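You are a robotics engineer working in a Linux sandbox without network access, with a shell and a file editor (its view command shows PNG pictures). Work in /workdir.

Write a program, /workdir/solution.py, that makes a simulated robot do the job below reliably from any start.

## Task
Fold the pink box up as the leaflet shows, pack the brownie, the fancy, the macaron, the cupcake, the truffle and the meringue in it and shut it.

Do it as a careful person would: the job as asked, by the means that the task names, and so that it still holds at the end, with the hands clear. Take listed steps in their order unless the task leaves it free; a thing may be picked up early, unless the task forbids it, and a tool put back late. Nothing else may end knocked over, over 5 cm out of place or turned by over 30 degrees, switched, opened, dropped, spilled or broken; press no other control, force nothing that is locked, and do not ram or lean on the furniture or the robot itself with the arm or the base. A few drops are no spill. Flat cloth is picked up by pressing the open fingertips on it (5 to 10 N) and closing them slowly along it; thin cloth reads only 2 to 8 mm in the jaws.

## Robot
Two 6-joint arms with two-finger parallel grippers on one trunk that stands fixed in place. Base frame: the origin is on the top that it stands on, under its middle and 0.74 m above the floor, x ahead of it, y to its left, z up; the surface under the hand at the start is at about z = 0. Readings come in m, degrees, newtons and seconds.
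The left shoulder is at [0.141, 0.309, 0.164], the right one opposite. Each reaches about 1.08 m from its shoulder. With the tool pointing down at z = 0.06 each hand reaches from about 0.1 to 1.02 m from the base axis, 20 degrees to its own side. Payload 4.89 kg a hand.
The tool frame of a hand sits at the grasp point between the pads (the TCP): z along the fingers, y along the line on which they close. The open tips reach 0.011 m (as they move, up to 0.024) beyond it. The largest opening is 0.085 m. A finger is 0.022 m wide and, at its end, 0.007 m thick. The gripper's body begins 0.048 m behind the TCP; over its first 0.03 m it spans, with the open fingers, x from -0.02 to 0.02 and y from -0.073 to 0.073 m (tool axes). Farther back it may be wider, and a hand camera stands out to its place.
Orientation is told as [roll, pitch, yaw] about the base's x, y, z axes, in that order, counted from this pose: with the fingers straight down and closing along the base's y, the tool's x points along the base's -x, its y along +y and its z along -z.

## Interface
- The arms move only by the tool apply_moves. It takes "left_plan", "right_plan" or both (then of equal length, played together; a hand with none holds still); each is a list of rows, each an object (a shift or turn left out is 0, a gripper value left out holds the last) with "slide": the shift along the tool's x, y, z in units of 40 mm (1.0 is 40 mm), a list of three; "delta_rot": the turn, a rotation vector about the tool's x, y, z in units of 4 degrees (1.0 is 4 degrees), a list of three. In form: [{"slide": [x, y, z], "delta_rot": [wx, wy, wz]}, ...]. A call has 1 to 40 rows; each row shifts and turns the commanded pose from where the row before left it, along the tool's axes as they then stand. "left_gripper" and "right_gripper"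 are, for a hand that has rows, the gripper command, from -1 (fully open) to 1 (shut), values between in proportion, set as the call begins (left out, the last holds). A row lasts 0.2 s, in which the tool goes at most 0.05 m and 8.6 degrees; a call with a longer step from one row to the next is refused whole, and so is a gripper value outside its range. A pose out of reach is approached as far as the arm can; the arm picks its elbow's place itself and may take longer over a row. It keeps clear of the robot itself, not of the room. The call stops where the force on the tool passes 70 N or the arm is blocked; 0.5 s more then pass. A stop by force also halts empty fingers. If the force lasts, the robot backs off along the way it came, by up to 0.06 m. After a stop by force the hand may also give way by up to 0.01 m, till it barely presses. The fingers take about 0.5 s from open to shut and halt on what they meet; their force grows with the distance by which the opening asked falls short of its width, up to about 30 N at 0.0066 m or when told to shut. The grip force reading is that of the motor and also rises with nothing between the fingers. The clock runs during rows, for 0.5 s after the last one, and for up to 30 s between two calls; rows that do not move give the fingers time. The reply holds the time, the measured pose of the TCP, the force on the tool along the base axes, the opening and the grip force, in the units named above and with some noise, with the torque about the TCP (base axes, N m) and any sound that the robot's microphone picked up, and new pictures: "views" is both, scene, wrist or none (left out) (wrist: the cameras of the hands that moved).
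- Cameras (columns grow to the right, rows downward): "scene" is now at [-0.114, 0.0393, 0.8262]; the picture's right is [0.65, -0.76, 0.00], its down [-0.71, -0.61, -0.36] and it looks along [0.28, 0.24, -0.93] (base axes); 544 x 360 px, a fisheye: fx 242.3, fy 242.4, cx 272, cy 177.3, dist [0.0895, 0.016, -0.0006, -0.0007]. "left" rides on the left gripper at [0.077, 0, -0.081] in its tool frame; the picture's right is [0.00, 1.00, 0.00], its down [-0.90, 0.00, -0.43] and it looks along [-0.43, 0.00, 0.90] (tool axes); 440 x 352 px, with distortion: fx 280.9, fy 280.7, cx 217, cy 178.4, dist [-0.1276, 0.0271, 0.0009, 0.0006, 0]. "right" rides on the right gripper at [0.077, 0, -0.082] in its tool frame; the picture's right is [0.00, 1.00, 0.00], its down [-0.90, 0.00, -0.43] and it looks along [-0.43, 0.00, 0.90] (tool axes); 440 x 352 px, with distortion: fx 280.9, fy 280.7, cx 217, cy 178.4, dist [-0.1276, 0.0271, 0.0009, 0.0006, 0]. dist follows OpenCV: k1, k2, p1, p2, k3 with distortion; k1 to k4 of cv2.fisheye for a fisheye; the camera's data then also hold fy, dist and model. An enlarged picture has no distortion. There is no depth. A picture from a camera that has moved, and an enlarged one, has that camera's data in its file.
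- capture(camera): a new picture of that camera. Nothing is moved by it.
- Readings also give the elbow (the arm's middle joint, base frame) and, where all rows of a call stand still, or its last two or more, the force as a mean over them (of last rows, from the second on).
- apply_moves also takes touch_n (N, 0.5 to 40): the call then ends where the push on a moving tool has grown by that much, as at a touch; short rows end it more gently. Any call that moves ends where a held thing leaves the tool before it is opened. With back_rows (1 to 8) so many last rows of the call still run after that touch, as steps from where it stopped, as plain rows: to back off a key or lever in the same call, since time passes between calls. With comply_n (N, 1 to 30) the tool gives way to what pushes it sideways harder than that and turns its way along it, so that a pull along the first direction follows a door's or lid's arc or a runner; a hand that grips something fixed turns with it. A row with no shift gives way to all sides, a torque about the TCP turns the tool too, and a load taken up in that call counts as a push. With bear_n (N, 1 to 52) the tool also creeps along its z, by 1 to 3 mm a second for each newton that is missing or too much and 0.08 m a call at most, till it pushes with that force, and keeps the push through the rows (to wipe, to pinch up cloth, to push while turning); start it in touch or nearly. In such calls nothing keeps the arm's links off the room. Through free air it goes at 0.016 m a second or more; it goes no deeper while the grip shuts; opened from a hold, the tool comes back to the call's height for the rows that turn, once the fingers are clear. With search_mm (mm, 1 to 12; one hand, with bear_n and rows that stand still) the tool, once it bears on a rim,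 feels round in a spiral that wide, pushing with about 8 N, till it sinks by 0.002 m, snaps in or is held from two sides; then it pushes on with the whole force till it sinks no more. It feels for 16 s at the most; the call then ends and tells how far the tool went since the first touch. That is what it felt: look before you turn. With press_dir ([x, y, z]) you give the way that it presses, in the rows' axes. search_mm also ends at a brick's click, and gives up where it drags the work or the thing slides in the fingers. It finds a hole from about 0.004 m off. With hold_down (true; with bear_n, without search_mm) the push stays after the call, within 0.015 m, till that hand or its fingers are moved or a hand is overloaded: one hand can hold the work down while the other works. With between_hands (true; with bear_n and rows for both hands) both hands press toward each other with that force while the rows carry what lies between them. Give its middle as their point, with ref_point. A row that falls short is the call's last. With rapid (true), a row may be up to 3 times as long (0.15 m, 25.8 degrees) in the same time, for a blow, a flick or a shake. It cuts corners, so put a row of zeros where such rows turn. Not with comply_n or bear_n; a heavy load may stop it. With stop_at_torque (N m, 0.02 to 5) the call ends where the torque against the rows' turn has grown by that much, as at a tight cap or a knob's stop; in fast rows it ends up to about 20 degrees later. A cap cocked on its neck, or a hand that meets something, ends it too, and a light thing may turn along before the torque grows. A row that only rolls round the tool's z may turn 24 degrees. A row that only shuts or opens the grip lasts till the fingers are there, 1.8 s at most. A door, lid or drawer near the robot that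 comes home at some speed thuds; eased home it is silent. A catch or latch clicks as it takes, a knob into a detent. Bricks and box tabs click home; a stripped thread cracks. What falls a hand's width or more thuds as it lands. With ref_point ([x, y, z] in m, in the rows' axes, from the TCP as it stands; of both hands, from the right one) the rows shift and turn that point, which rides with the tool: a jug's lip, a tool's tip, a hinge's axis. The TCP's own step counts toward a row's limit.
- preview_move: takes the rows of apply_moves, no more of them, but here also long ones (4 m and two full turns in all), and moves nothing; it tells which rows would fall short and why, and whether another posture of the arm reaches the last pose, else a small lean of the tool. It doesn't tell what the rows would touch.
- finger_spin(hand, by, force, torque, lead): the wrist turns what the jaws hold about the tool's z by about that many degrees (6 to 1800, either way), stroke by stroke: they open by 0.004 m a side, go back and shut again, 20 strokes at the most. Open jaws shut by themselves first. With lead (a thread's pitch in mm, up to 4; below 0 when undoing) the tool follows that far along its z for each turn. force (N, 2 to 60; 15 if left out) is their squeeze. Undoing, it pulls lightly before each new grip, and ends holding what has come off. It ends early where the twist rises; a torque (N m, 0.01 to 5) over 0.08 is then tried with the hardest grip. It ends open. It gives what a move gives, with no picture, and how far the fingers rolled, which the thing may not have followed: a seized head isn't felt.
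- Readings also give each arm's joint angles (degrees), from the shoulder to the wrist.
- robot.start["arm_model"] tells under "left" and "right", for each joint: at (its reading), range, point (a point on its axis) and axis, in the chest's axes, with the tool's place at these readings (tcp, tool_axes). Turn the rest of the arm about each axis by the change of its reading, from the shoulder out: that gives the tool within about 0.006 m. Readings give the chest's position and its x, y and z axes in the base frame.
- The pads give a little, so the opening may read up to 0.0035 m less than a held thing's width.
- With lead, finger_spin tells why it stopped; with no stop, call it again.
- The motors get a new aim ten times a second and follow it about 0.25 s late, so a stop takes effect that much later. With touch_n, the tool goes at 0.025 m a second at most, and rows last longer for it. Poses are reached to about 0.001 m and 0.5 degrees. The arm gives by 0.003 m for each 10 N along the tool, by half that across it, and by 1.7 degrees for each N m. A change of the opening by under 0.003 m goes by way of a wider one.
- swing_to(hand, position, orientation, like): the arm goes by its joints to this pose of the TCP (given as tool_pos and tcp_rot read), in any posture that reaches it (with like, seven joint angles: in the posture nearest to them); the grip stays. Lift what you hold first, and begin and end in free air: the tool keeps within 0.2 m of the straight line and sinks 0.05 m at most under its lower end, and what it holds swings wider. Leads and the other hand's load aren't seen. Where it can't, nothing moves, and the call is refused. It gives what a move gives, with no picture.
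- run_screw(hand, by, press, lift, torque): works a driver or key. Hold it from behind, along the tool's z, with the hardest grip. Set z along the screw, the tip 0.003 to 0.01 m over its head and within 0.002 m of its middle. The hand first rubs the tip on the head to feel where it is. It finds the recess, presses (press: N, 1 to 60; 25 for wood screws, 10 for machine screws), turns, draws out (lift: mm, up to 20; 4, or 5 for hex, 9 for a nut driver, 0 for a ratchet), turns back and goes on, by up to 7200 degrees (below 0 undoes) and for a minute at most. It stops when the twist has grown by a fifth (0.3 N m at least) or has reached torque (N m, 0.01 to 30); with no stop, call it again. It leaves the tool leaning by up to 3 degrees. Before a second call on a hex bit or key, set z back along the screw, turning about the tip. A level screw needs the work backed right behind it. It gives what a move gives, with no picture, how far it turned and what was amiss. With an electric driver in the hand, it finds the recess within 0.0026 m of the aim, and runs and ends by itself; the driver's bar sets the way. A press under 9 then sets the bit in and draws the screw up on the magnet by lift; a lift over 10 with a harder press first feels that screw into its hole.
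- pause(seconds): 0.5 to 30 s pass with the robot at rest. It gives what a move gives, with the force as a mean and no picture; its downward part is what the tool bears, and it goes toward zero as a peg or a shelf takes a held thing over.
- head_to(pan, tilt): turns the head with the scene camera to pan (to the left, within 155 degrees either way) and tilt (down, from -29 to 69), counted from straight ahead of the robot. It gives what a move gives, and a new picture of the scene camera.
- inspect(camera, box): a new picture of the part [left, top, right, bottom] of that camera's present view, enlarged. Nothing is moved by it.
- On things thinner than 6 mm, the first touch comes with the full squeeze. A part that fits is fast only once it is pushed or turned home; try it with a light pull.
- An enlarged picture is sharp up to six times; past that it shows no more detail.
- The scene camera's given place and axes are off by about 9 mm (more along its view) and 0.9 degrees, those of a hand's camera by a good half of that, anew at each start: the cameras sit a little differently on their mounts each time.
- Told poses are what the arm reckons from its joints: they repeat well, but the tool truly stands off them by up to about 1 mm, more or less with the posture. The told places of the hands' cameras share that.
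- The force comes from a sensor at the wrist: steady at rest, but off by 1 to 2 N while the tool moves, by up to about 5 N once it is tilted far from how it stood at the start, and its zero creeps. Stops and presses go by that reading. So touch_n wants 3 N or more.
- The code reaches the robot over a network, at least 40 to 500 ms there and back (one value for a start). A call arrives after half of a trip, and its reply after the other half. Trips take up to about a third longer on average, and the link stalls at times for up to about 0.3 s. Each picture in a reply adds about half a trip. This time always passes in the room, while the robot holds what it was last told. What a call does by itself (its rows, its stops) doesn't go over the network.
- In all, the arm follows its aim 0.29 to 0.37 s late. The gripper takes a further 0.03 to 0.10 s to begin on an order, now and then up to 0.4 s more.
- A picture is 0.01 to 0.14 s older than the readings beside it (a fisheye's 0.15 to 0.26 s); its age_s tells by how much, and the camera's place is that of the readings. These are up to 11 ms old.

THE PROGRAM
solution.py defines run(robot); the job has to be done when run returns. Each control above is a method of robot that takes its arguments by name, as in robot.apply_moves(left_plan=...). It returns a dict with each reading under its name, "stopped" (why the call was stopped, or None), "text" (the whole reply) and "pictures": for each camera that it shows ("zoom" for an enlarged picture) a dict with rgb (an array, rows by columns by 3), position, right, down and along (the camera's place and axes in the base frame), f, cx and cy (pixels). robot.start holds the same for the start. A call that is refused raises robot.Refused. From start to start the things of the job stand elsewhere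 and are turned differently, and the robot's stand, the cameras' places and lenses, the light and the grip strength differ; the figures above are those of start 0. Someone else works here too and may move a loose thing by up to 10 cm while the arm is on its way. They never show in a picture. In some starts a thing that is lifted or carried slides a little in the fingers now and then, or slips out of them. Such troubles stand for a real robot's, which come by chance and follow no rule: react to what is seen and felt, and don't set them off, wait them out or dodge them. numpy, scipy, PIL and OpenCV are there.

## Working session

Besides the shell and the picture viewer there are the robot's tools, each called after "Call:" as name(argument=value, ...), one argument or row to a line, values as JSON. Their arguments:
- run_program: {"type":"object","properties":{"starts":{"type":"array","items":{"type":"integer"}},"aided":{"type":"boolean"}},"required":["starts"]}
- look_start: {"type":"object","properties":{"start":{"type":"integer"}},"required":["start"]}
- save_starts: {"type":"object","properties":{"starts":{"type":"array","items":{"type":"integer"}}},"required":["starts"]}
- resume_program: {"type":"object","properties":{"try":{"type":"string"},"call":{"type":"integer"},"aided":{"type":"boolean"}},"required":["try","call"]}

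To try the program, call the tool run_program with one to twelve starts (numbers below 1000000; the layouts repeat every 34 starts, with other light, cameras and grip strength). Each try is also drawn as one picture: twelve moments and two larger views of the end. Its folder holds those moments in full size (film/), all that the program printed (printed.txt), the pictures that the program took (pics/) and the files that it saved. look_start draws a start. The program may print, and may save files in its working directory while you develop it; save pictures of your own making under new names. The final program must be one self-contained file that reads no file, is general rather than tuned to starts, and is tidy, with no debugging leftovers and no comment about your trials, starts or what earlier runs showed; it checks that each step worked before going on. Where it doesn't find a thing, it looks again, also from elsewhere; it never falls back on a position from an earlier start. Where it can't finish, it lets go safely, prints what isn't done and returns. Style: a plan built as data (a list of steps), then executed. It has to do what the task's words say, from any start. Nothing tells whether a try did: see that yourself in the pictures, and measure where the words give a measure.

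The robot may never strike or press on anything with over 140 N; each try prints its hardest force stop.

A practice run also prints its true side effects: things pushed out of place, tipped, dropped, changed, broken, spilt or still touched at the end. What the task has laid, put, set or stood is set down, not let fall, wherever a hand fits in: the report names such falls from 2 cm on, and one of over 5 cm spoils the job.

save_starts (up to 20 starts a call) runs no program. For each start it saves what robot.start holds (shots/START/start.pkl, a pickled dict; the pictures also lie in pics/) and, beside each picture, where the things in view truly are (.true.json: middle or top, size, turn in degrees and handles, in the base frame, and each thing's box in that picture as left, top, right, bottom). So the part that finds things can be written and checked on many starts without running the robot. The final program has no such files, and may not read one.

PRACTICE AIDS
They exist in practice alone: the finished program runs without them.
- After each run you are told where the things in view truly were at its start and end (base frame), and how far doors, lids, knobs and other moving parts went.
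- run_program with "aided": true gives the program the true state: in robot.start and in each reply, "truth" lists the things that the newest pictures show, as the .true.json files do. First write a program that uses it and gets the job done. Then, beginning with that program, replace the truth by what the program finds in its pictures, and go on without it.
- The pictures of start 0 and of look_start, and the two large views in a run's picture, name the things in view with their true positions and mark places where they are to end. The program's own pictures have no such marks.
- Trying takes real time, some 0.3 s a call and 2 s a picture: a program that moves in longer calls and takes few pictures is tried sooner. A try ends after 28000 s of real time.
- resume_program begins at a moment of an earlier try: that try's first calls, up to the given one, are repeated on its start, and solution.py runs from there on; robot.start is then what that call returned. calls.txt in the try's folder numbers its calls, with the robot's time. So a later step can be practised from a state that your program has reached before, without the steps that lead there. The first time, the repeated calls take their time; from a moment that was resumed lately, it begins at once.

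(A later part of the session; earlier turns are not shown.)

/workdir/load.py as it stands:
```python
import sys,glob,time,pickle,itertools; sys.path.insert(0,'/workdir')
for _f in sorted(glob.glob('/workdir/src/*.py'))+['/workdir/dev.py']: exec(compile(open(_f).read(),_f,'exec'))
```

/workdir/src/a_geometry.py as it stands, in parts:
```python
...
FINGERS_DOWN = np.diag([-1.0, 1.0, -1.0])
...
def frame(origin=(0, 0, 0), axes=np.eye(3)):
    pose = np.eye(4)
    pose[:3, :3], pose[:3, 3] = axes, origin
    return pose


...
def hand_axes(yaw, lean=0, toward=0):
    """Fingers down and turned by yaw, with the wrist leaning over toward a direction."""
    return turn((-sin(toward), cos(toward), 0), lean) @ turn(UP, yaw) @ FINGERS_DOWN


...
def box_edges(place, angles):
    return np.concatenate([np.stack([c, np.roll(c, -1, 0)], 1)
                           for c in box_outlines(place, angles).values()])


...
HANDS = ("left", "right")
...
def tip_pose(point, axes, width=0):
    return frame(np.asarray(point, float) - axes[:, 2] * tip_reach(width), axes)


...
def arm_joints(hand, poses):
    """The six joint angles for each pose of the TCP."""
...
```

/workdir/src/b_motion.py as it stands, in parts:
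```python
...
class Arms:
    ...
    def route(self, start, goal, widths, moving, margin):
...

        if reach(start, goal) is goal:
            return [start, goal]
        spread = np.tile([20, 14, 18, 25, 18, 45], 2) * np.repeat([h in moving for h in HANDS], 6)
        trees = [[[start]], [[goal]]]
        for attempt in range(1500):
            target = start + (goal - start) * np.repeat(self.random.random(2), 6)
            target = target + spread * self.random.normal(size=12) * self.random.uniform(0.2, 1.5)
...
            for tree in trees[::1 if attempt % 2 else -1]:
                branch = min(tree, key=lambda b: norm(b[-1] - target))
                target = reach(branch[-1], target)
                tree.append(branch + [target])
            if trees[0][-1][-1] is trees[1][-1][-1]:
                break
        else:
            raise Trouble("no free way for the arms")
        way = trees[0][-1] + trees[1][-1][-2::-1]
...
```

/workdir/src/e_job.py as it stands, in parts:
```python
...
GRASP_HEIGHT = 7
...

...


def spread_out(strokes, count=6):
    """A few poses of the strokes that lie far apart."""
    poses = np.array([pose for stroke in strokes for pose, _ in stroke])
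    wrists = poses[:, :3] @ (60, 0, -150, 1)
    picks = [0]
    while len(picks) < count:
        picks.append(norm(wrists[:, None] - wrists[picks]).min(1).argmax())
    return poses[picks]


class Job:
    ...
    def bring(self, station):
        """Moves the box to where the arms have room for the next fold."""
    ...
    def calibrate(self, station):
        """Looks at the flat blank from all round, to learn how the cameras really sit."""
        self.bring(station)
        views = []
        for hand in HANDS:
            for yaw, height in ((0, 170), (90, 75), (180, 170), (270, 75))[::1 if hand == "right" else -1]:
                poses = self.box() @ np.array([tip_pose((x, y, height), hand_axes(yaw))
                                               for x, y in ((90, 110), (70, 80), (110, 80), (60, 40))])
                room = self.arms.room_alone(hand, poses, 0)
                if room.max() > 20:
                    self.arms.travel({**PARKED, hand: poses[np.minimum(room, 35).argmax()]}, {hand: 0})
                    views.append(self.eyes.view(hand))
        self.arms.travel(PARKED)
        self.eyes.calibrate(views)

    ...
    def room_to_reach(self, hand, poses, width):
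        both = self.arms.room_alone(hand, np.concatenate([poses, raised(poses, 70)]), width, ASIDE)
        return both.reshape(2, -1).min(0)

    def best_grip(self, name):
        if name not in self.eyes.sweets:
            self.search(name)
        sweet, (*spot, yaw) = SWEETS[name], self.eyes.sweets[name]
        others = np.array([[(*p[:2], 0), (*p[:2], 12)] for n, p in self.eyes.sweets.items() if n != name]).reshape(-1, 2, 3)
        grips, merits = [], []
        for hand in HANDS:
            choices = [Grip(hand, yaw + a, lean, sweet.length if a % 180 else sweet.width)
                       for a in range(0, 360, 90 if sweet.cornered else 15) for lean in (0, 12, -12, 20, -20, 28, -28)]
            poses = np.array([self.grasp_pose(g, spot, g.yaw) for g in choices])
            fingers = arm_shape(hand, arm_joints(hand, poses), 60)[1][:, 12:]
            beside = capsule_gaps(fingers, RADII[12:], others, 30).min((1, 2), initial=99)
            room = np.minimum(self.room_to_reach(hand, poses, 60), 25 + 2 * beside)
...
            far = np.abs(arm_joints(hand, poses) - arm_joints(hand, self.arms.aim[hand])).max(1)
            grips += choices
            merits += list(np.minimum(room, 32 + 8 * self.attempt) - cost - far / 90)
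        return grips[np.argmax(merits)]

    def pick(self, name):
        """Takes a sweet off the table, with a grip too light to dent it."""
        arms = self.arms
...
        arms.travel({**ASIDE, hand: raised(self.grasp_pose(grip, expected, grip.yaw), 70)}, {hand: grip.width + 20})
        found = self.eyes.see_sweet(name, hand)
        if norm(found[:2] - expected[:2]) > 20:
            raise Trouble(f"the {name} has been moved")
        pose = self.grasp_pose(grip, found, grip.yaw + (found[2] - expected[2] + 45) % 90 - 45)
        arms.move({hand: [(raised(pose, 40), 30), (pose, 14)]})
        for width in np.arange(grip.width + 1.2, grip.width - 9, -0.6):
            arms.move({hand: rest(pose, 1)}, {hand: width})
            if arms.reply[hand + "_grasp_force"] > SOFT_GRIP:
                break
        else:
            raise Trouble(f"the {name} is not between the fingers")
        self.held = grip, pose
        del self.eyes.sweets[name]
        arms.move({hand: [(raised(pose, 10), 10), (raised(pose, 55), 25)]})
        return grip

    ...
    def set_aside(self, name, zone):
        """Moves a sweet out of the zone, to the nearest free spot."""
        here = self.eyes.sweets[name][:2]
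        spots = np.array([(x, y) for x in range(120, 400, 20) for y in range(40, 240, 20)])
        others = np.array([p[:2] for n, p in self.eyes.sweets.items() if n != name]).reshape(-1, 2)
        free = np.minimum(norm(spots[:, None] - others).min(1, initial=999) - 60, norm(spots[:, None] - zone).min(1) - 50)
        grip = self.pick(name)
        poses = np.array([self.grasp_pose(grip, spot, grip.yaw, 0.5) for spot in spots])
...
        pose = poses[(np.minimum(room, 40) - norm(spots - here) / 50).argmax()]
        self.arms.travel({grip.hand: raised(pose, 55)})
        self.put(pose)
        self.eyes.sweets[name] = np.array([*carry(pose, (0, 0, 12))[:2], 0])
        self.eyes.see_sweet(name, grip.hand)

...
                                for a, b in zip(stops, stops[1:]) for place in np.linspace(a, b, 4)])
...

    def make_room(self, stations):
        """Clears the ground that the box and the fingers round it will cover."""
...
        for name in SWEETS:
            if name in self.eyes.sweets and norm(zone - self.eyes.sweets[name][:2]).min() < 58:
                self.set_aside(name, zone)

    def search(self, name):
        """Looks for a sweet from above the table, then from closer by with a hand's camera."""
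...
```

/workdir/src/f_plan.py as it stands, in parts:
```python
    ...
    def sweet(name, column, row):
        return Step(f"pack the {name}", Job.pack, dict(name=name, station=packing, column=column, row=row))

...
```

```bash
cd /workdir; python3 - <<'E'
s=open('src/b_motion.py').read()
s=s.replace('''            for tree in trees[::1''','''            if attempt % 4 == 3:
                open_air = frame(self.random.uniform((150, -200, 120), (380, 330, 330)), FINGERS_DOWN)
                hand = self.random.choice(list(moving))
                target[6 * HANDS.index(hand):][:5] = arm_joints(hand, open_air)[:5]
            for tree in trees[::1''').replace("attempt % 4 == 3","attempt % 3 == 2 and attempt > 30")
open('src/b_motion.py','w').write(s)
s=open('src/e_job.py').read()
s=s.replace('''cost = [abs(g.lean) / 4 + (g.width - sweet.width) / 3 + 4 * (hand == "right") for g in choices]''','''cost = [abs(g.lean) / 4 + (g.width - sweet.width) / 3 + 5 * (not fits_the_box(g)) for g in choices]''')
s=s.replace('''def spread_out(''','''def fits_the_box(grip):
    return grip.hand == "left" and abs(grip.lean) <= 20


def spread_out(''')
s=s.replace('''        self.bring(station)
        grip = self.pick(name)
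''','''        self.bring(station)
        if not fits_the_box(self.best_grip(name)):
            self.set_aside(name, self.ground([self.eyes.place] * 2))
        grip = self.pick(name)
''')
s=s.replace('''        if name not in self.eyes.sweets:
            self.search(name)
        expected, grip = self.eyes.sweets[name], self.best_grip(name)
        hand = grip.hand
''','''        grip = self.best_grip(name)
        hand, expected = grip.hand, self.eyes.sweets[name]
''').replace('''    def best_grip(self, name):
''','''    def best_grip(self, name):
        if name not in self.eyes.sweets:
            self.search(name)
''')
s=s.replace('''    def make_room(self, stations):
        """Clears the ground that the box and the fingers round it will cover."""
        stops = [self.eyes.place, *stations]
        zone = np.concatenate([np.linspace(*box_edges(place, {}).transpose(1, 0, 2), 6).reshape(-1, 3)[:, :2]
                               for a, b in zip(stops, stops[1:]) for place in np.linspace(a, b, 4)])
''','''    def ground(self, stops):
        """Points of the table that the box passes over on its way through these places."""
        edges = np.concatenate([box_edges(place, self.eyes.angles)
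                                for a, b in zip(stops, stops[1:]) for place in np.linspace(a, b, 4)])
        return np.linspace(edges[:, 0, :2], edges[:, 1, :2], 6).reshape(-1, 2)

    def make_room(self, stations):
        """Clears the ground that the box and the fingers round it will cover."""
        zone = self.ground([self.eyes.place, *stations])
''')
s=s.replace('''        room = np.minimum(free, self.room_to_reach(grip.hand, poses, 60))
''','''        upright = np.array([tip_pose((*spot, GRASP_HEIGHT), hand_axes(-45)) for spot in spots])
        room = np.minimum.reduce([free, self.room_to_reach(grip.hand, poses, 60), self.room_to_reach("left", upright, 60)])
''')
open('src/e_job.py','w').write(s)
E
sed -i 's/if n>1 and np.abs(np.diff(J,axis=0)).max()>90: c\[:\]=-99/if n>1 and np.abs(np.diff(J,axis=0)).max()>90: c[0]=-900-np.abs(np.diff(J,axis=0)).max(0).argmax()/' tmp/dry.py
export OMP_NUM_THREADS=1; (python3 tmp/dry.py 0 1 2 3 4 5 6 7 8 9 10 11 > tmp/a.txt 2>&1 & python3 tmp/dry.py 12 13 14 15 16 17 18 19 21 22 23 >tmp/b.txt 2>&1; wait); cat tmp/a.txt tmp/b.txt
```

```text
0 529 15s v8 rbe[31,91,31,5] wall[45,31,17,5]
1 498 7s v8 wall[45,31,17,39]
2 489 6s v8 wall[-906,-228,17,96]
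3 510 36s v8 wall[45,31,17,106]
4 501 8s v8 ASIDE wall[45,31,17,63]
5 483 6s v8 ready[64,29,170,2] wall[45,31,17,131]
6 508 18s v8 wall[45,31,17,66] fancy[-906,-368,29,119]
7 489 7s v8 wall[45,31,17,61]
8 491 8s v8 wall[45,31,17,36]
9 503 8s v8 ready[-900,33,172,20] wall[45,31,17,20]
10 487 7s v8 things[16,29,172,99] ready[-906,-299,64,68] wall[45,31,17,43]
11 493 7s v8 ready[-906,-70,56,107] wall[45,31,17,77]
12 490 9s v8 rs[50,27,33,0] lfe[37,83,88,0] rfe[53,36,146,-8] lbe[45,63,35,-8] rbe[31,90,31,-8] wall[45,31,17,23]
13 497 7s v8 ASIDE wall[45,31,17,93]
14 508 16s v8 wall[45,31,17,101]
15 496 6s v8 wall[45,31,17,93] cupcake[-906,-314,73,161]
16 486 7s v8 things[32,14,160,99] wall[45,31,17,118]
17 507 10s v8 wall[45,31,17,37] brownie[39,46,13,80]
18 495 8s v8 wall[45,31,17,49] fancy[-906,-285,39,117]
19 518 11s v8 wall[45,31,17,31]
21 547 39s v8 ASIDE wall[45,31,17,48] fancy[28,29,36,114]no free way for the arms.
22 479 5s v8 ready[-906,-309,119,14] wall[45,31,17,70]
23 493 6s v8 ASIDE wall[45,31,17,72]
```

```bash
cd /workdir && ls && wc src/*.py && cat src/a_geometry.py
```

```text
__pycache__
aid.py
arm.py
cam.py
dev.py
e1.py
e2.py
e3.py
e4.py
e5.py
e6.py
exp_common.py
kin.py
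lib0.py
load.py
mk.sh
mont.py
opt.py
pics
pr.sh
runs
search.py
shots
solution.py
src
start0
sur.py
tmp
  247  1469  9921 src/a_geometry.py
  181  1130  9696 src/b_motion.py
  109   791  5205 src/c_paths.py
  410  2269 20751 src/e_job.py
   74   377  3314 src/f_plan.py
 1021  6036 48887 total
"""Folds the pink box, packs the six sweets in it and shuts it.

Lengths are in mm and angles in degrees. A pose is a 4 x 4 matrix. The box frame sits in the
middle of the box's floor, with X toward its left side and Y toward its front wall.
"""
from collections import namedtuple

import cv2
import numpy as np
from scipy.optimize import least_squares
from scipy.spatial.transform import Rotation


class Trouble(Exception):
    """A step cannot be done, or did not work."""


# ---------------------------------------------------------------- geometry

UP = np.array([0.0, 0.0, 1.0])
FINGERS_DOWN = np.diag([-1.0, 1.0, -1.0])


def sin(angle):
    return np.sin(np.radians(angle))


def cos(angle):
    return np.cos(np.radians(angle))


def atan2(y, x):
    return np.degrees(np.arctan2(y, x))


def dot(a, b):
    return np.einsum("...i,...i->...", a, b)


def norm(a):
    return np.linalg.norm(a, axis=-1)


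def turn(axis, angle):
    return Rotation.from_rotvec(np.multiply(axis, np.radians(angle))).as_matrix()


def frame(origin=(0, 0, 0), axes=np.eye(3)):
    pose = np.eye(4)
    pose[:3, :3], pose[:3, 3] = axes, origin
    return pose


def on_table(x, y, yaw):
    return frame((x, y, 0), turn(UP, yaw))


def carry(pose, points):
    return np.asarray(points, float) @ pose[:3, :3].T + pose[:3, 3]


def raised(pose, height):
    return frame(UP * height) @ pose


def hand_axes(yaw, lean=0, toward=0):
    """Fingers down and turned by yaw, with the wrist leaning over toward a direction."""
    return turn((-sin(toward), cos(toward), 0), lean) @ turn(UP, yaw) @ FINGERS_DOWN


def segment_gaps(a, b):
    """Distances between segments, given as (..., 2, 3) arrays."""
    u, v, r = a[..., 1, :] - a[..., 0, :], b[..., 1, :] - b[..., 0, :], a[..., 0, :] - b[..., 0, :]
    uu, vv, uv, ur, vr = dot(u, u), dot(v, v), dot(u, v), dot(u, r), dot(v, r)
    s = np.clip((uv * vr - ur * vv) / (uu * vv - uv * uv + 1e-3), 0, 1)
    t = np.clip((uv * s + vr) / vv, 0, 1)
    s = np.clip((uv * t - ur) / uu, 0, 1)
    return norm(r + s[..., None] * u - t[..., None] * v)


def capsule_gaps(a, radii_a, b, radii_b):
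    """Free space between each capsule of a and each capsule of b."""
    return segment_gaps(a[..., :, None, :, :], b[..., None, :, :, :]) - radii_a[:, None] - radii_b


# ---------------------------------------------------------------- the box

CARD = 1.6
Panel = namedtuple("Panel", "parent crease outward outline")


def oblong(x0, x1, y0, y1):
    return [(x0, y0), (x1, y0), (x1, y1), (x0, y1)]


def with_right_twins(panels):
    for name, p in list(panels.items()):
        if name.startswith("left"):
            crease, outward, *outline = [(-x, y) for x, y in [p.crease, p.outward] + p.outline[::-1]]
            panels[name.replace("left", "right")] = Panel(
                p.parent.replace("left", "right"), crease, outward, outline)
    return panels


PANELS = with_right_twins({
    "floor": Panel(None, None, None, oblong(-101, 101, -80, 79.3)),
    "front wall": Panel("floor", (0, 79.3), (0, 1), oblong(-101, 101, 79.3, 131.7)),
    "wall top": Panel("front wall", (0, 131.7), (0, 1), oblong(-99, 99, 131.7, 135.9)),
    "inner wall": Panel("wall top", (0, 135.9), (0, 1),
                        [(-99, 135.9), (99, 135.9), (96, 186), (-96, 186)]),
    "back wall": Panel("floor", (0, -80), (0, -1), oblong(-101, 101, -132, -80)),
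    "lid": Panel("back wall", (0, -132), (0, -1), oblong(-97.5, 97.5, -284, -132)),
    "lid flap": Panel("lid", (0, -284), (0, -1), [(-93, -284), (-82, -328), (82, -328), (93, -284)]),
    "left side": Panel("floor", (101, 0), (1, 0), oblong(101, 153.5, -78.3, 77.3)),
    "left front ear": Panel("left side", (127, 77.3), (0, 1),
                            [(103.5, 77.3), (152.5, 77.3), (152.5, 116), (142, 136), (103.5, 136)]),
    "left back ear": Panel("left side", (127, -78.3), (0, -1),
                           [(103.5, -78.3), (103.5, -137), (142, -137), (152.5, -118), (152.5, -78.3)]),
    "left lid wing": Panel("lid", (97.5, -224), (1, 0),
                           [(97.5, -138), (97.5, -279), (141.5, -263), (141.5, -186), (128, -159),
                            (116, -146), (105, -140)]),
})


def panel_poses(angles):
    """What carries each panel from the flat blank to its place, for these crease angles."""
    poses = {"floor": frame(UP * CARD / 2)}
    for name, p in PANELS.items():
        if p.parent:
            crease = np.array([*p.crease, 0])
            axes = turn((p.outward[1], -p.outward[0], 0), angles.get(name, 0))
            poses[name] = poses[p.parent] @ frame(crease - axes @ crease, axes)
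    return poses


def box_outlines(place, angles):
    base = on_table(*place)
    return {name: carry(base @ pose, [(x, y, 0) for x, y in PANELS[name].outline])
            for name, pose in panel_poses(angles).items()}


def box_edges(place, angles):
    return np.concatenate([np.stack([c, np.roll(c, -1, 0)], 1)
                           for c in box_outlines(place, angles).values()])


Sweet = namedtuple("Sweet", "length width height cornered")
SWEETS = {
    "brownie": Sweet(46, 34, 22, True),
    "fancy": Sweet(40, 40, 24, True),
    "macaron": Sweet(41, 41, 23, False),
    "cupcake": Sweet(40, 40, 37, False),
    "truffle": Sweet(31, 31, 27, False),
    "meringue": Sweet(40, 40, 31, False),
}

# ---------------------------------------------------------------- the robot's body

HANDS = ("left", "right")
OTHER = {"left": "right", "right": "left"}
MIRROR = {"left": np.array([1, -1, 1]), "right": np.array([1, 1, 1])}
ARM_FOOT = np.array([60, -420, 164])
JOINT_RANGE = np.array([[-170, 170], [-95, 112], [2, 164], [-66, 273], [8, 170], [-175, 175]])
WIDEST = 85
FINGERTIPS = np.array([11, 6.8])
# Capsules: base, shoulder, upper arm, elbow, forearm, three of the wrist, then those of the hand.
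RADII = np.array([75, 84, 55, 78, 42, 40, 40, 40, 40, 22, 24, 24, 15, 15, 11, 11])
MAST = np.array([[(0, 0, -10), (0, 0, 40)], [(-60, 0, 90), (45, 0, 90)], [(0, 0, 100), (-100, 0, 850)]])
MAST_RADII = np.array([52, 30, 20])


def tip_reach(width):
    """How far the fingertips stand out beyond the TCP at this opening."""
    return np.sqrt(57.5 ** 2 - (width / 2 - 5.65) ** 2) - 33


def tip_pose(point, axes, width=0):
    return frame(np.asarray(point, float) - axes[:, 2] * tip_reach(width), axes)


def tip_extent(axes, direction):
    """How far the shut fingertips reach from their middle in a direction."""
    return np.abs(np.asarray(direction) @ axes[:, :2]) @ FINGERTIPS


def hand_capsules(width):
    tip = tip_reach(width)
    body = [[(0, 0, -180), (0, 0, -115)], [(0, -20, -70), (0, 20, -70)],
            [(-38, 0, -110), (-38, 0, -95)], [(82, -5, -100), (82, 5, -100)]]
    links = [[(0, s * (width / 2 + 22), tip - 54), (0, s * (51 + width * 0.12), -65 - width / 4)]
             for s in (1, -1)]
    fingers = [[(0, s * (width / 2 + 4), tip - 9), (0, s * (width / 2 + 7), tip - 50)] for s in (1, -1)]
    return np.array(body + links + fingers)


def arm_joints(hand, poses):
    """The six joint angles for each pose of the TCP."""
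    x, z, p = (np.asarray(poses)[..., :3, i] * MIRROR[hand] for i in (0, 2, 3))
    wrist = p - 242 * z - ARM_FOOT
    reach = np.sqrt(np.maximum(norm(wrist[..., :2]) ** 2 - 134 ** 2, 0))
    pan = atan2(wrist[..., 1], wrist[..., 0]) - atan2(134, reach)
    ahead = np.stack([cos(pan), sin(pan), 0 * pan], -1)
    pitch = atan2(-dot(z, ahead), -z[..., 2])
    swing = np.degrees(np.arccos(np.clip(dot(z, np.cross(UP, ahead)), -1, 1)))
    link = ahead * cos(pitch)[..., None] - UP * sin(pitch)[..., None]
    u, v = dot(wrist - 100 * link, ahead), (wrist - 100 * link)[..., 2]
    elbow = np.degrees(np.arccos(np.clip((u * u + v * v - 425 ** 2 - 392 ** 2) / (2 * 425 * 392), -1, 1)))
    lift = atan2(u, v) - atan2(392 * sin(elbow), 425 + 392 * cos(elbow))
    roll = atan2(dot(x, np.cross(link, z)), -dot(x, link))
    return np.stack([np.where(reach > 85, pan, 180), lift, elbow, lift + elbow - pitch, swing, roll], -1)


def arm_shape(hand, joints, width):
    """The poses of the TCP (n, 4, 4) and the arm's capsules (n, 16, 2, 3) for rows of joint angles."""
    pan, lift, elbow, bend, swing, roll = np.atleast_2d(joints).T[..., None]
    ahead = np.hstack([cos(pan), sin(pan), 0 * pan])
    side = np.cross(UP, ahead)
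    pitch = lift + elbow - bend
    upper = 425 * (ahead * sin(lift) + UP * cos(lift))
    w1 = upper + 392 * (ahead * sin(lift + elbow) + UP * cos(lift + elbow)) + 7 * side
    link = ahead * cos(pitch) - UP * sin(pitch)
    w2 = w1 + 127 * side
    w3 = w2 + 100 * link
    z = side * cos(swing) - sin(swing) * (ahead * sin(pitch) + UP * cos(pitch))
    x = np.cross(link, z) * sin(roll) - link * cos(roll)
    ends = [(0 * z - 100 * UP, 0 * z + 20 * UP), (38 * side, 158 * side),
            (138 * side, 138 * side + 0.94 * upper), (upper + 27 * side, upper + 147 * side),
            (upper + 7 * side, w1), (w1 - 20 * side, w1 + 120 * side),
            (w2 - 10 * link, w3 + 10 * link), (w3 - 20 * z, w3 + 60 * z)]
    mirror = MIRROR[hand]
    arm = (np.transpose(ends, (2, 0, 1, 3)) + ARM_FOOT) * mirror
    x, z, p = x * mirror, z * mirror, (w3 + 242 * z + ARM_FOOT) * mirror
    poses = np.tile(np.eye(4), (len(p), 1, 1))
    poses[:, :3] = np.stack([x, np.cross(z, x), z, p], -1)
    gripper = p[:, None, None] + np.einsum("nij,cej->ncei", poses[:, :3, :3], hand_capsules(width))
    return poses, np.concatenate([arm, gripper], 1)


def body_clearance(joints, capsules):
    """Free space of one arm to the mast, to its own base and to its joint stops."""
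    own = capsule_gaps(capsules[:, 5:], RADII[5:], capsules[:, :5], RADII[:5])
    own[:, :3, 4] = np.inf
    mast = capsule_gaps(capsules[:, 2:], RADII[2:], MAST, MAST_RADII)
    stops = np.minimum(joints - JOINT_RANGE[:, 0], JOINT_RANGE[:, 1] - joints).min(-1)
    return np.minimum.reduce([own.min((1, 2)), mast.min((1, 2)) + 7, 7 * stops])
```

```bash
cd /workdir && cat src/b_motion.py src/c_paths.py
```

```text
# ---------------------------------------------------------------- moving the arms

FAST, SLOW = 48, 12  # mm in a row of 0.2 s
ROW_TURN = 8.4
WALL_X = 640
LEAFLET_SIZE = np.array([193, 420, 270])
LEAFLET_SLOPE = 33
PARKED = {"left": frame((380, 330, 330), hand_axes(-45)), "right": frame((-250, -260, 300), hand_axes(110))}
ASIDE = {**PARKED, "left": frame((230, 760, 380), hand_axes(20))}


class Arms:
    """Moves the hands, and keeps them clear of the robot and of what is known to stand around."""

    def __init__(self, robot):
        self.robot = robot
        self.reply = robot.start
        self.aim = {h: self.pose(h) for h in HANDS}
        self.width = {h: self.opening(h) for h in HANDS}
        self.leaflet = None  # x, y and yaw of the middle of its front foot
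        self.edges = np.zeros((0, 2, 3))
        self.random = np.random.default_rng(0)

    def pose(self, hand):
        axes = Rotation.from_euler("xyz", self.reply[hand + "_tcp_rot"], degrees=True).as_matrix()
        return frame(np.multiply(self.reply[hand + "_tool_pos"], 1000), axes @ FINGERS_DOWN)

    def opening(self, hand):
        return 1000 * self.reply[hand + "_opening"]

    def force(self, hand):
        return np.array(self.reply[hand + "_wrist_force"])

    def in_rows(self, paths):
        """Cuts lists of (pose, pace), run together, into the poses between rows. A repeat is a rest."""
        poses = {h: [self.aim[h]] for h in paths}
        for i in range(max(map(len, paths.values()))):
            steps, count = {}, 1
            for h, path in paths.items():
                goal, pace = path[min(i, len(path) - 1)]
                at = poses[h][-1]
                shift = goal[:3, 3] - at[:3, 3]
                twist = Rotation.from_matrix(at[:3, :3].T @ goal[:3, :3]).as_rotvec(degrees=True)
                steps[h] = at, shift, twist
                count = max(count, int(np.ceil(max(norm(shift) / pace, norm(twist) / ROW_TURN) - 1e-6)))
            for h, (at, shift, twist) in steps.items():
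                poses[h] += [frame(at[:3, 3] + shift * t, at[:3, :3] @ turn(twist, t))
                             for t in np.arange(1, count + 1) / count]
        return {h: np.array(p) for h, p in poses.items()}

    @staticmethod
    def plans(poses):
        return {h + "_plan": [{"slide": (step[:3, 3] / 40).tolist(),
                               "delta_rot": (Rotation.from_matrix(step[:3, :3]).as_rotvec(degrees=True) / 4).tolist()}
                              for step in np.linalg.inv(p[:-1]) @ p[1:]] for h, p in poses.items()}

    def allowed(self, paths):
        """Whether the controller would run these paths to their end."""
        poses = self.in_rows(paths)
        picks = np.unique(np.linspace(0, max(map(len, poses.values())) - 1, 41).round().astype(int))
        return "short" not in self.robot.preview_move(**self.plans({h: p[picks] for h, p in poses.items()}))["text"]

    def move(self, paths, widths=None, **options):
        """Runs the paths, and returns all that the robot told on the way."""
        poses = self.in_rows(paths)
        for h, width in (widths or {}).items():
            options[h + "_gripper"] = float(np.clip(1 - 2 * width / WIDEST, -1, 1))
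            self.width[h] = width
        told = ""
        for first in range(0, max(map(len, poses.values())) - 1, 40):
            part = {h: poses[h][first:first + 41] for h in paths}
            self.reply = self.robot.apply_moves(**self.plans(part), **options)
            told += self.reply["text"]
            cut = self.reply["stopped"] or "out of reach" in self.reply["text"]
            self.aim.update({h: self.pose(h) if cut else part[h][-1] for h in paths})
            if self.reply["stopped"] and "touch_n" in options:
                break
            if cut:
                raise Trouble(f"a move was cut short: {self.reply['stopped'] or 'out of reach'}")
        return told

    def room(self, hand, joints, width):
        """Free space of one arm to the fixed things for rows of joint angles, and its capsules."""
        capsules = arm_shape(hand, joints, width)[1]
        ends, radii = capsules[:, 5:], RADII[5:, None]
        gaps = WALL_X - ends[..., 0] - radii
        if self.leaflet is not None:
            x, y, z = np.moveaxis(carry(np.linalg.inv(on_table(*self.leaflet)), ends), -1, 0)
            depth, length, height = LEAFLET_SIZE
            outside = np.maximum.reduce([z * sin(LEAFLET_SLOPE) - x * cos(LEAFLET_SLOPE), x - depth,
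                                         np.abs(y) - length / 2, z - height])
            gaps = np.minimum(gaps, outside - radii)
        return np.minimum(gaps.min((1, 2)), body_clearance(joints, capsules)), capsules

    def clearances(self, joints, widths):
        """Free space of both arms, for rows of twelve joint angles: one column for each kind."""
        columns, shapes = [], []
        for h, part in zip(HANDS, np.split(np.atleast_2d(joints), 2, 1)):
            gaps, capsules = self.room(h, part, widths[h])
            shapes.append(capsules)
            columns += [gaps, (capsules[:, 5:, :, 2] - RADII[5:, None]).min((1, 2)) - 50,
                        capsule_gaps(capsules[:, 5:], RADII[5:], self.edges, 0).min((1, 2), initial=99)]
        return np.stack(columns + [capsule_gaps(shapes[0], RADII, shapes[1], RADII).min((1, 2))], 1)

    def joints(self, poses):
        return np.concatenate([arm_joints(h, poses.get(h, self.aim[h])) for h in HANDS])

    def room_alone(self, hand, poses, width, parked=PARKED):
        """Free space of one arm at each of these poses, with the other one out of the way."""
        gaps, capsules = self.room(hand, arm_joints(hand, poses), width)
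        other = arm_shape(OTHER[hand], arm_joints(OTHER[hand], parked[OTHER[hand]]), 0)[1]
        return np.minimum(gaps, capsule_gaps(capsules, RADII, other, RADII).min((1, 2)) + 10)

    def route(self, start, goal, widths, moving, margin):
        """Joint angles that lead from start to goal through free space: two random trees that meet."""
        ends = np.array([start, goal])
        tight = self.clearances(ends, widths) - 3
        growth = (margin - 28) / 60 * np.array(["left" in moving, 0, 0, "right" in moving, 0, 0, 1])

        def reach(a, b):
            line = np.linspace(a, b, int(np.abs(b - a).max() / 2.5) + 2)
            away = np.abs(line[:, None] - ends).max(-1, keepdims=True)
            need = np.minimum((tight + growth * away).min(1), margin)
            blocked = (self.clearances(line, widths) < need).any(1)
            return line[max(blocked.argmax() - 2, 0)] if blocked.any() else b

        if reach(start, goal) is goal:
            return [start, goal]
        spread = np.tile([20, 14, 18, 25, 18, 45], 2) * np.repeat([h in moving for h in HANDS], 6)
        trees = [[[start]], [[goal]]]
        for attempt in range(1500):
            target = start + (goal - start) * np.repeat(self.random.random(2), 6)
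            target = target + spread * self.random.normal(size=12) * self.random.uniform(0.2, 1.5)
            if attempt % 3 == 2 and attempt > 30:
                open_air = frame(self.random.uniform((150, -200, 120), (380, 330, 330)), FINGERS_DOWN)
                hand = self.random.choice(list(moving))
                target[6 * HANDS.index(hand):][:5] = arm_joints(hand, open_air)[:5]
            for tree in trees[::1 if attempt % 2 else -1]:
                branch = min(tree, key=lambda b: norm(b[-1] - target))
                target = reach(branch[-1], target)
                tree.append(branch + [target])
            if trees[0][-1][-1] is trees[1][-1][-1]:
                break
        else:
            raise Trouble("no free way for the arms")
        way = trees[0][-1] + trees[1][-1][-2::-1]
        for share in (1, 0.5, 1, 0.3, 1):
            for i in range(len(way) - 2, 0, -1):
                point = way[i] + share * ((way[i - 1] + way[i + 1]) / 2 - way[i])
                if reach(way[i - 1], point) is point and reach(way[i + 1], point) is point:
                    way[i:i + 1] = [] if share == 1 else [point]
        return way

    def travel(self, goals, widths=None, **options):
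        """Takes hands through the air to poses."""
        for h in goals:
            if norm(self.pose(h)[:3, 3] - self.aim[h][:3, 3]) > 2.5 and norm(self.force(h)) < 6:
                self.aim[h] = self.pose(h)
        planned = {**self.width, **(widths or {})}
        start, goal = self.joints({}), self.joints(goals)
        if self.clearances(goal, planned)[0, [0, 3, 6]].min() < -10:
            raise Trouble("no room for the hand")
        for margin in (28, 42, 60):
            way = self.route(start, goal, planned, goals, margin)
            line = np.concatenate([np.linspace(a, b, int(np.abs(b - a).max() * 4) + 2) for a, b in zip(way, way[1:])])
            poses = {h: arm_shape(h, part, 0)[0] for h, part in zip(HANDS, np.split(line, 2, 1)) if h in goals}
            cost = 0
            for p in poses.values():
                steps = np.linalg.inv(p[:-1]) @ p[1:]
                twist = np.degrees(Rotation.from_matrix(steps[:, :3, :3]).magnitude())
                cost = np.maximum(cost, np.maximum(norm(steps[:, :3, 3]) / FAST, twist / ROW_TURN))
            cost = np.append(0, np.cumsum(cost))
            picks = [0]
            while cost[-1] - cost[picks[-1]] > 1:
                picks.append(np.searchsorted(cost, cost[picks[-1]] + 1) - 1)
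            paths = {h: [(p, FAST) for p in [*poses[h][picks[1:]], goals[h]]] for h in goals}
            if self.allowed(paths):
                return self.move(paths, widths, **options)
        raise Trouble("the controller allows no way for the arms")


# ---------------------------------------------------------------- fingertip paths, in the box frame


def crease_plane(name, along, axes):
    """A panel's length, and the pose that has the fingertip's near face s beyond its crease, z up."""
    panel = PANELS[name]
    out = np.array([*panel.outward, 0.0])
    length = (np.subtract(panel.outline, panel.crease) @ panel.outward).max()
    origin = np.array([*panel.crease, 0]) + np.abs(np.cross(UP, out)) * along
    origin = origin + out * tip_extent(axes, out) + UP * tip_extent(axes, UP)
    return length, lambda s, z: tip_pose(origin + out * s + UP * z, axes)


def lift_strokes(name, along, axes):
    """Rubs a flat panel's edge up off the table, then goes under it again and takes it to 55 degrees."""
    length, at = crease_plane(name, along, axes)
    r = length - 6
    first = [(at(length + 6, 75), FAST), (at(length + 6, 12), 32), (at(length + 6, -1.2), 7),
             (at(r, -1.2), 4.5), (at(r, -1.2), SLOW)]
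    first += [(at(r * cos(a), r * sin(a)), SLOW) for a in range(5, 46, 5)]
    first += [(at(length + 6, 30), SLOW), (at(length + 6, 0), SLOW)]
    second = [(at(r, 0), 4.5)] + [(at(r * cos(a), r * sin(a) - min(a / 3, 6)), SLOW) for a in range(10, 56, 9)]
    return [first, second]


def fold_strokes(name, along, bend):
    """Lifts a flat panel and bends it over so far that it springs back to about upright."""
    axes = hand_axes(0)
    length, at = crease_plane(name, along, axes)
    first, second = lift_strokes(name, along, axes)
    for a, r in np.linspace((72, 0.68 * length), (bend, 0.85 * length), 8):
        second.append((at(r * cos(a) + CARD / 2 * sin(a), r * sin(a) + CARD / 2 * (1 - cos(a))), SLOW))
    return [first, second, [(at(-25, 0.8 * length), 16), (at(-5, length + 25), 24)]]


def ear_grasp(name, yaw, angle):
    """The pose that pinches an ear from above, with the ear turned in by an angle."""
    panel = PANELS[name]
    side, end = np.sign(panel.crease[0]), panel.outward[1]
    angles = {panel.parent: 90}
    upright = panel_poses(angles)[name]
    pinch = tip_pose(carry(upright, (side * 139, end * 125, 0)), hand_axes(yaw))
    return panel_poses({**angles, name: angle})[name] @ np.linalg.inv(upright) @ pinch


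def front_strokes():
    """Lifts the inner wall's edge, then stands it and the front wall up as one."""
    axes = hand_axes(270)
    first, second = lift_strokes("inner wall", 0, axes)
    _, at = crease_plane("front wall", 0, axes)
    arc = [(at(100 * cos(a), 100 * sin(a) - min(a / 6, 12)), SLOW) for a in range(6, 109, 6)]
    return [first, second[:1] + arc, [(at(10, 100), 20), (at(50, 125), FAST)]]


ROLL_WIDTH = 32


def roll_strokes(crest):
    """One open finger rolls the inner wall over while the other one backs the front wall."""
    def at(s, z, lean):
        to_middle = ROLL_WIDTH / 2 * np.array([0, -cos(lean), sin(lean)])
        return tip_pose((0, PANELS["front wall"].crease[1] + s, z) + to_middle, hand_axes(0, lean, 90), ROLL_WIDTH)

    over = [(at(s, min(z, crest), 28), 14) for s, z in ((85, 45), (50, 66), (25, 76), (8, 72), (4, 60))]
    down = [(at(s, min(z, crest), lean), 7) for s, z, lean in
            ((4, 50, 28), (1, 44, 28), (1, 40, 20), (1, 34, 10), (1, 26, 0), (1, 12, 0))]
    return [[(at(125, 110, 28), FAST), (at(130, 32, 28), 32)] + over, down]


def wall_grasp(along, z, yaw=0, lean=0):
    """Shut fingertips at the rolled front wall."""
    return tip_pose((along, 77, z), hand_axes(yaw, lean, 90))


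def hook_pose(name, along, s, z, lean):
    """The shut fingertips' leading corner s beyond a crease and z up, the wrist leaning outward."""
    panel = PANELS[name]
    out = np.array([*panel.outward, 0.0])
    toward = atan2(out[1], out[0])
    corner = np.array([*panel.crease, 0]) + np.abs(np.cross(UP, out)) * along + out * s + UP * z
    return tip_pose(corner + FINGERTIPS[0] * (out * cos(lean) - UP * sin(lean)), hand_axes(toward, lean, toward))


def hook_strokes(name, along, bend):
    """Goes under a panel that stands out over the table's edge and bends it over."""
    def at(s, z, lean=16):
        return hook_pose(name, along, s, z, lean)

    over = [(at(34 * cos(a) + CARD / 2 * sin(a), 34 * sin(a) + CARD / 2 * (1 - cos(a)),
                np.interp(a, (40, 130), (16, 0))), SLOW) for a in np.linspace(0, bend, 12)]
    return [[(at(54, 75), FAST), (at(54, 12), 32), (at(54, -24), 6)], [(at(37, -24), 6)] + over,
            [(at(-25, 36, 0), 16), (at(-5, 75, 0), 24)]]


def lid_strokes():
    """Swings the lid up from below, then over and down, a little short while the flap goes in."""
    def at(s, z, lean=22):
        return hook_pose("back wall", 0, s, z, lean)

    def on_lid(angle, short=0):
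        return at(128 * cos(angle) + short, 53.6 + 128 * sin(angle), np.interp(angle, (110, 150), (22, 0)))

    up = [(at(218, 75), FAST), (at(218, -25), 25), (at(193, -25), 9)]
    up += [(at(r * cos(a), r * sin(a)), 28) for a, r in np.linspace((0, 190), (90, 181), 10)] + [(on_lid(104), 20)]
    over = [(on_lid(a), 20) for a in range(110, 151, 10)]
    down = [(on_lid(a, short), 9) for a, short in ((158, 5), (163, 6), (168, 5), (174, 2), (179, 0), (181, 0))]
    return [up, over, down]
```

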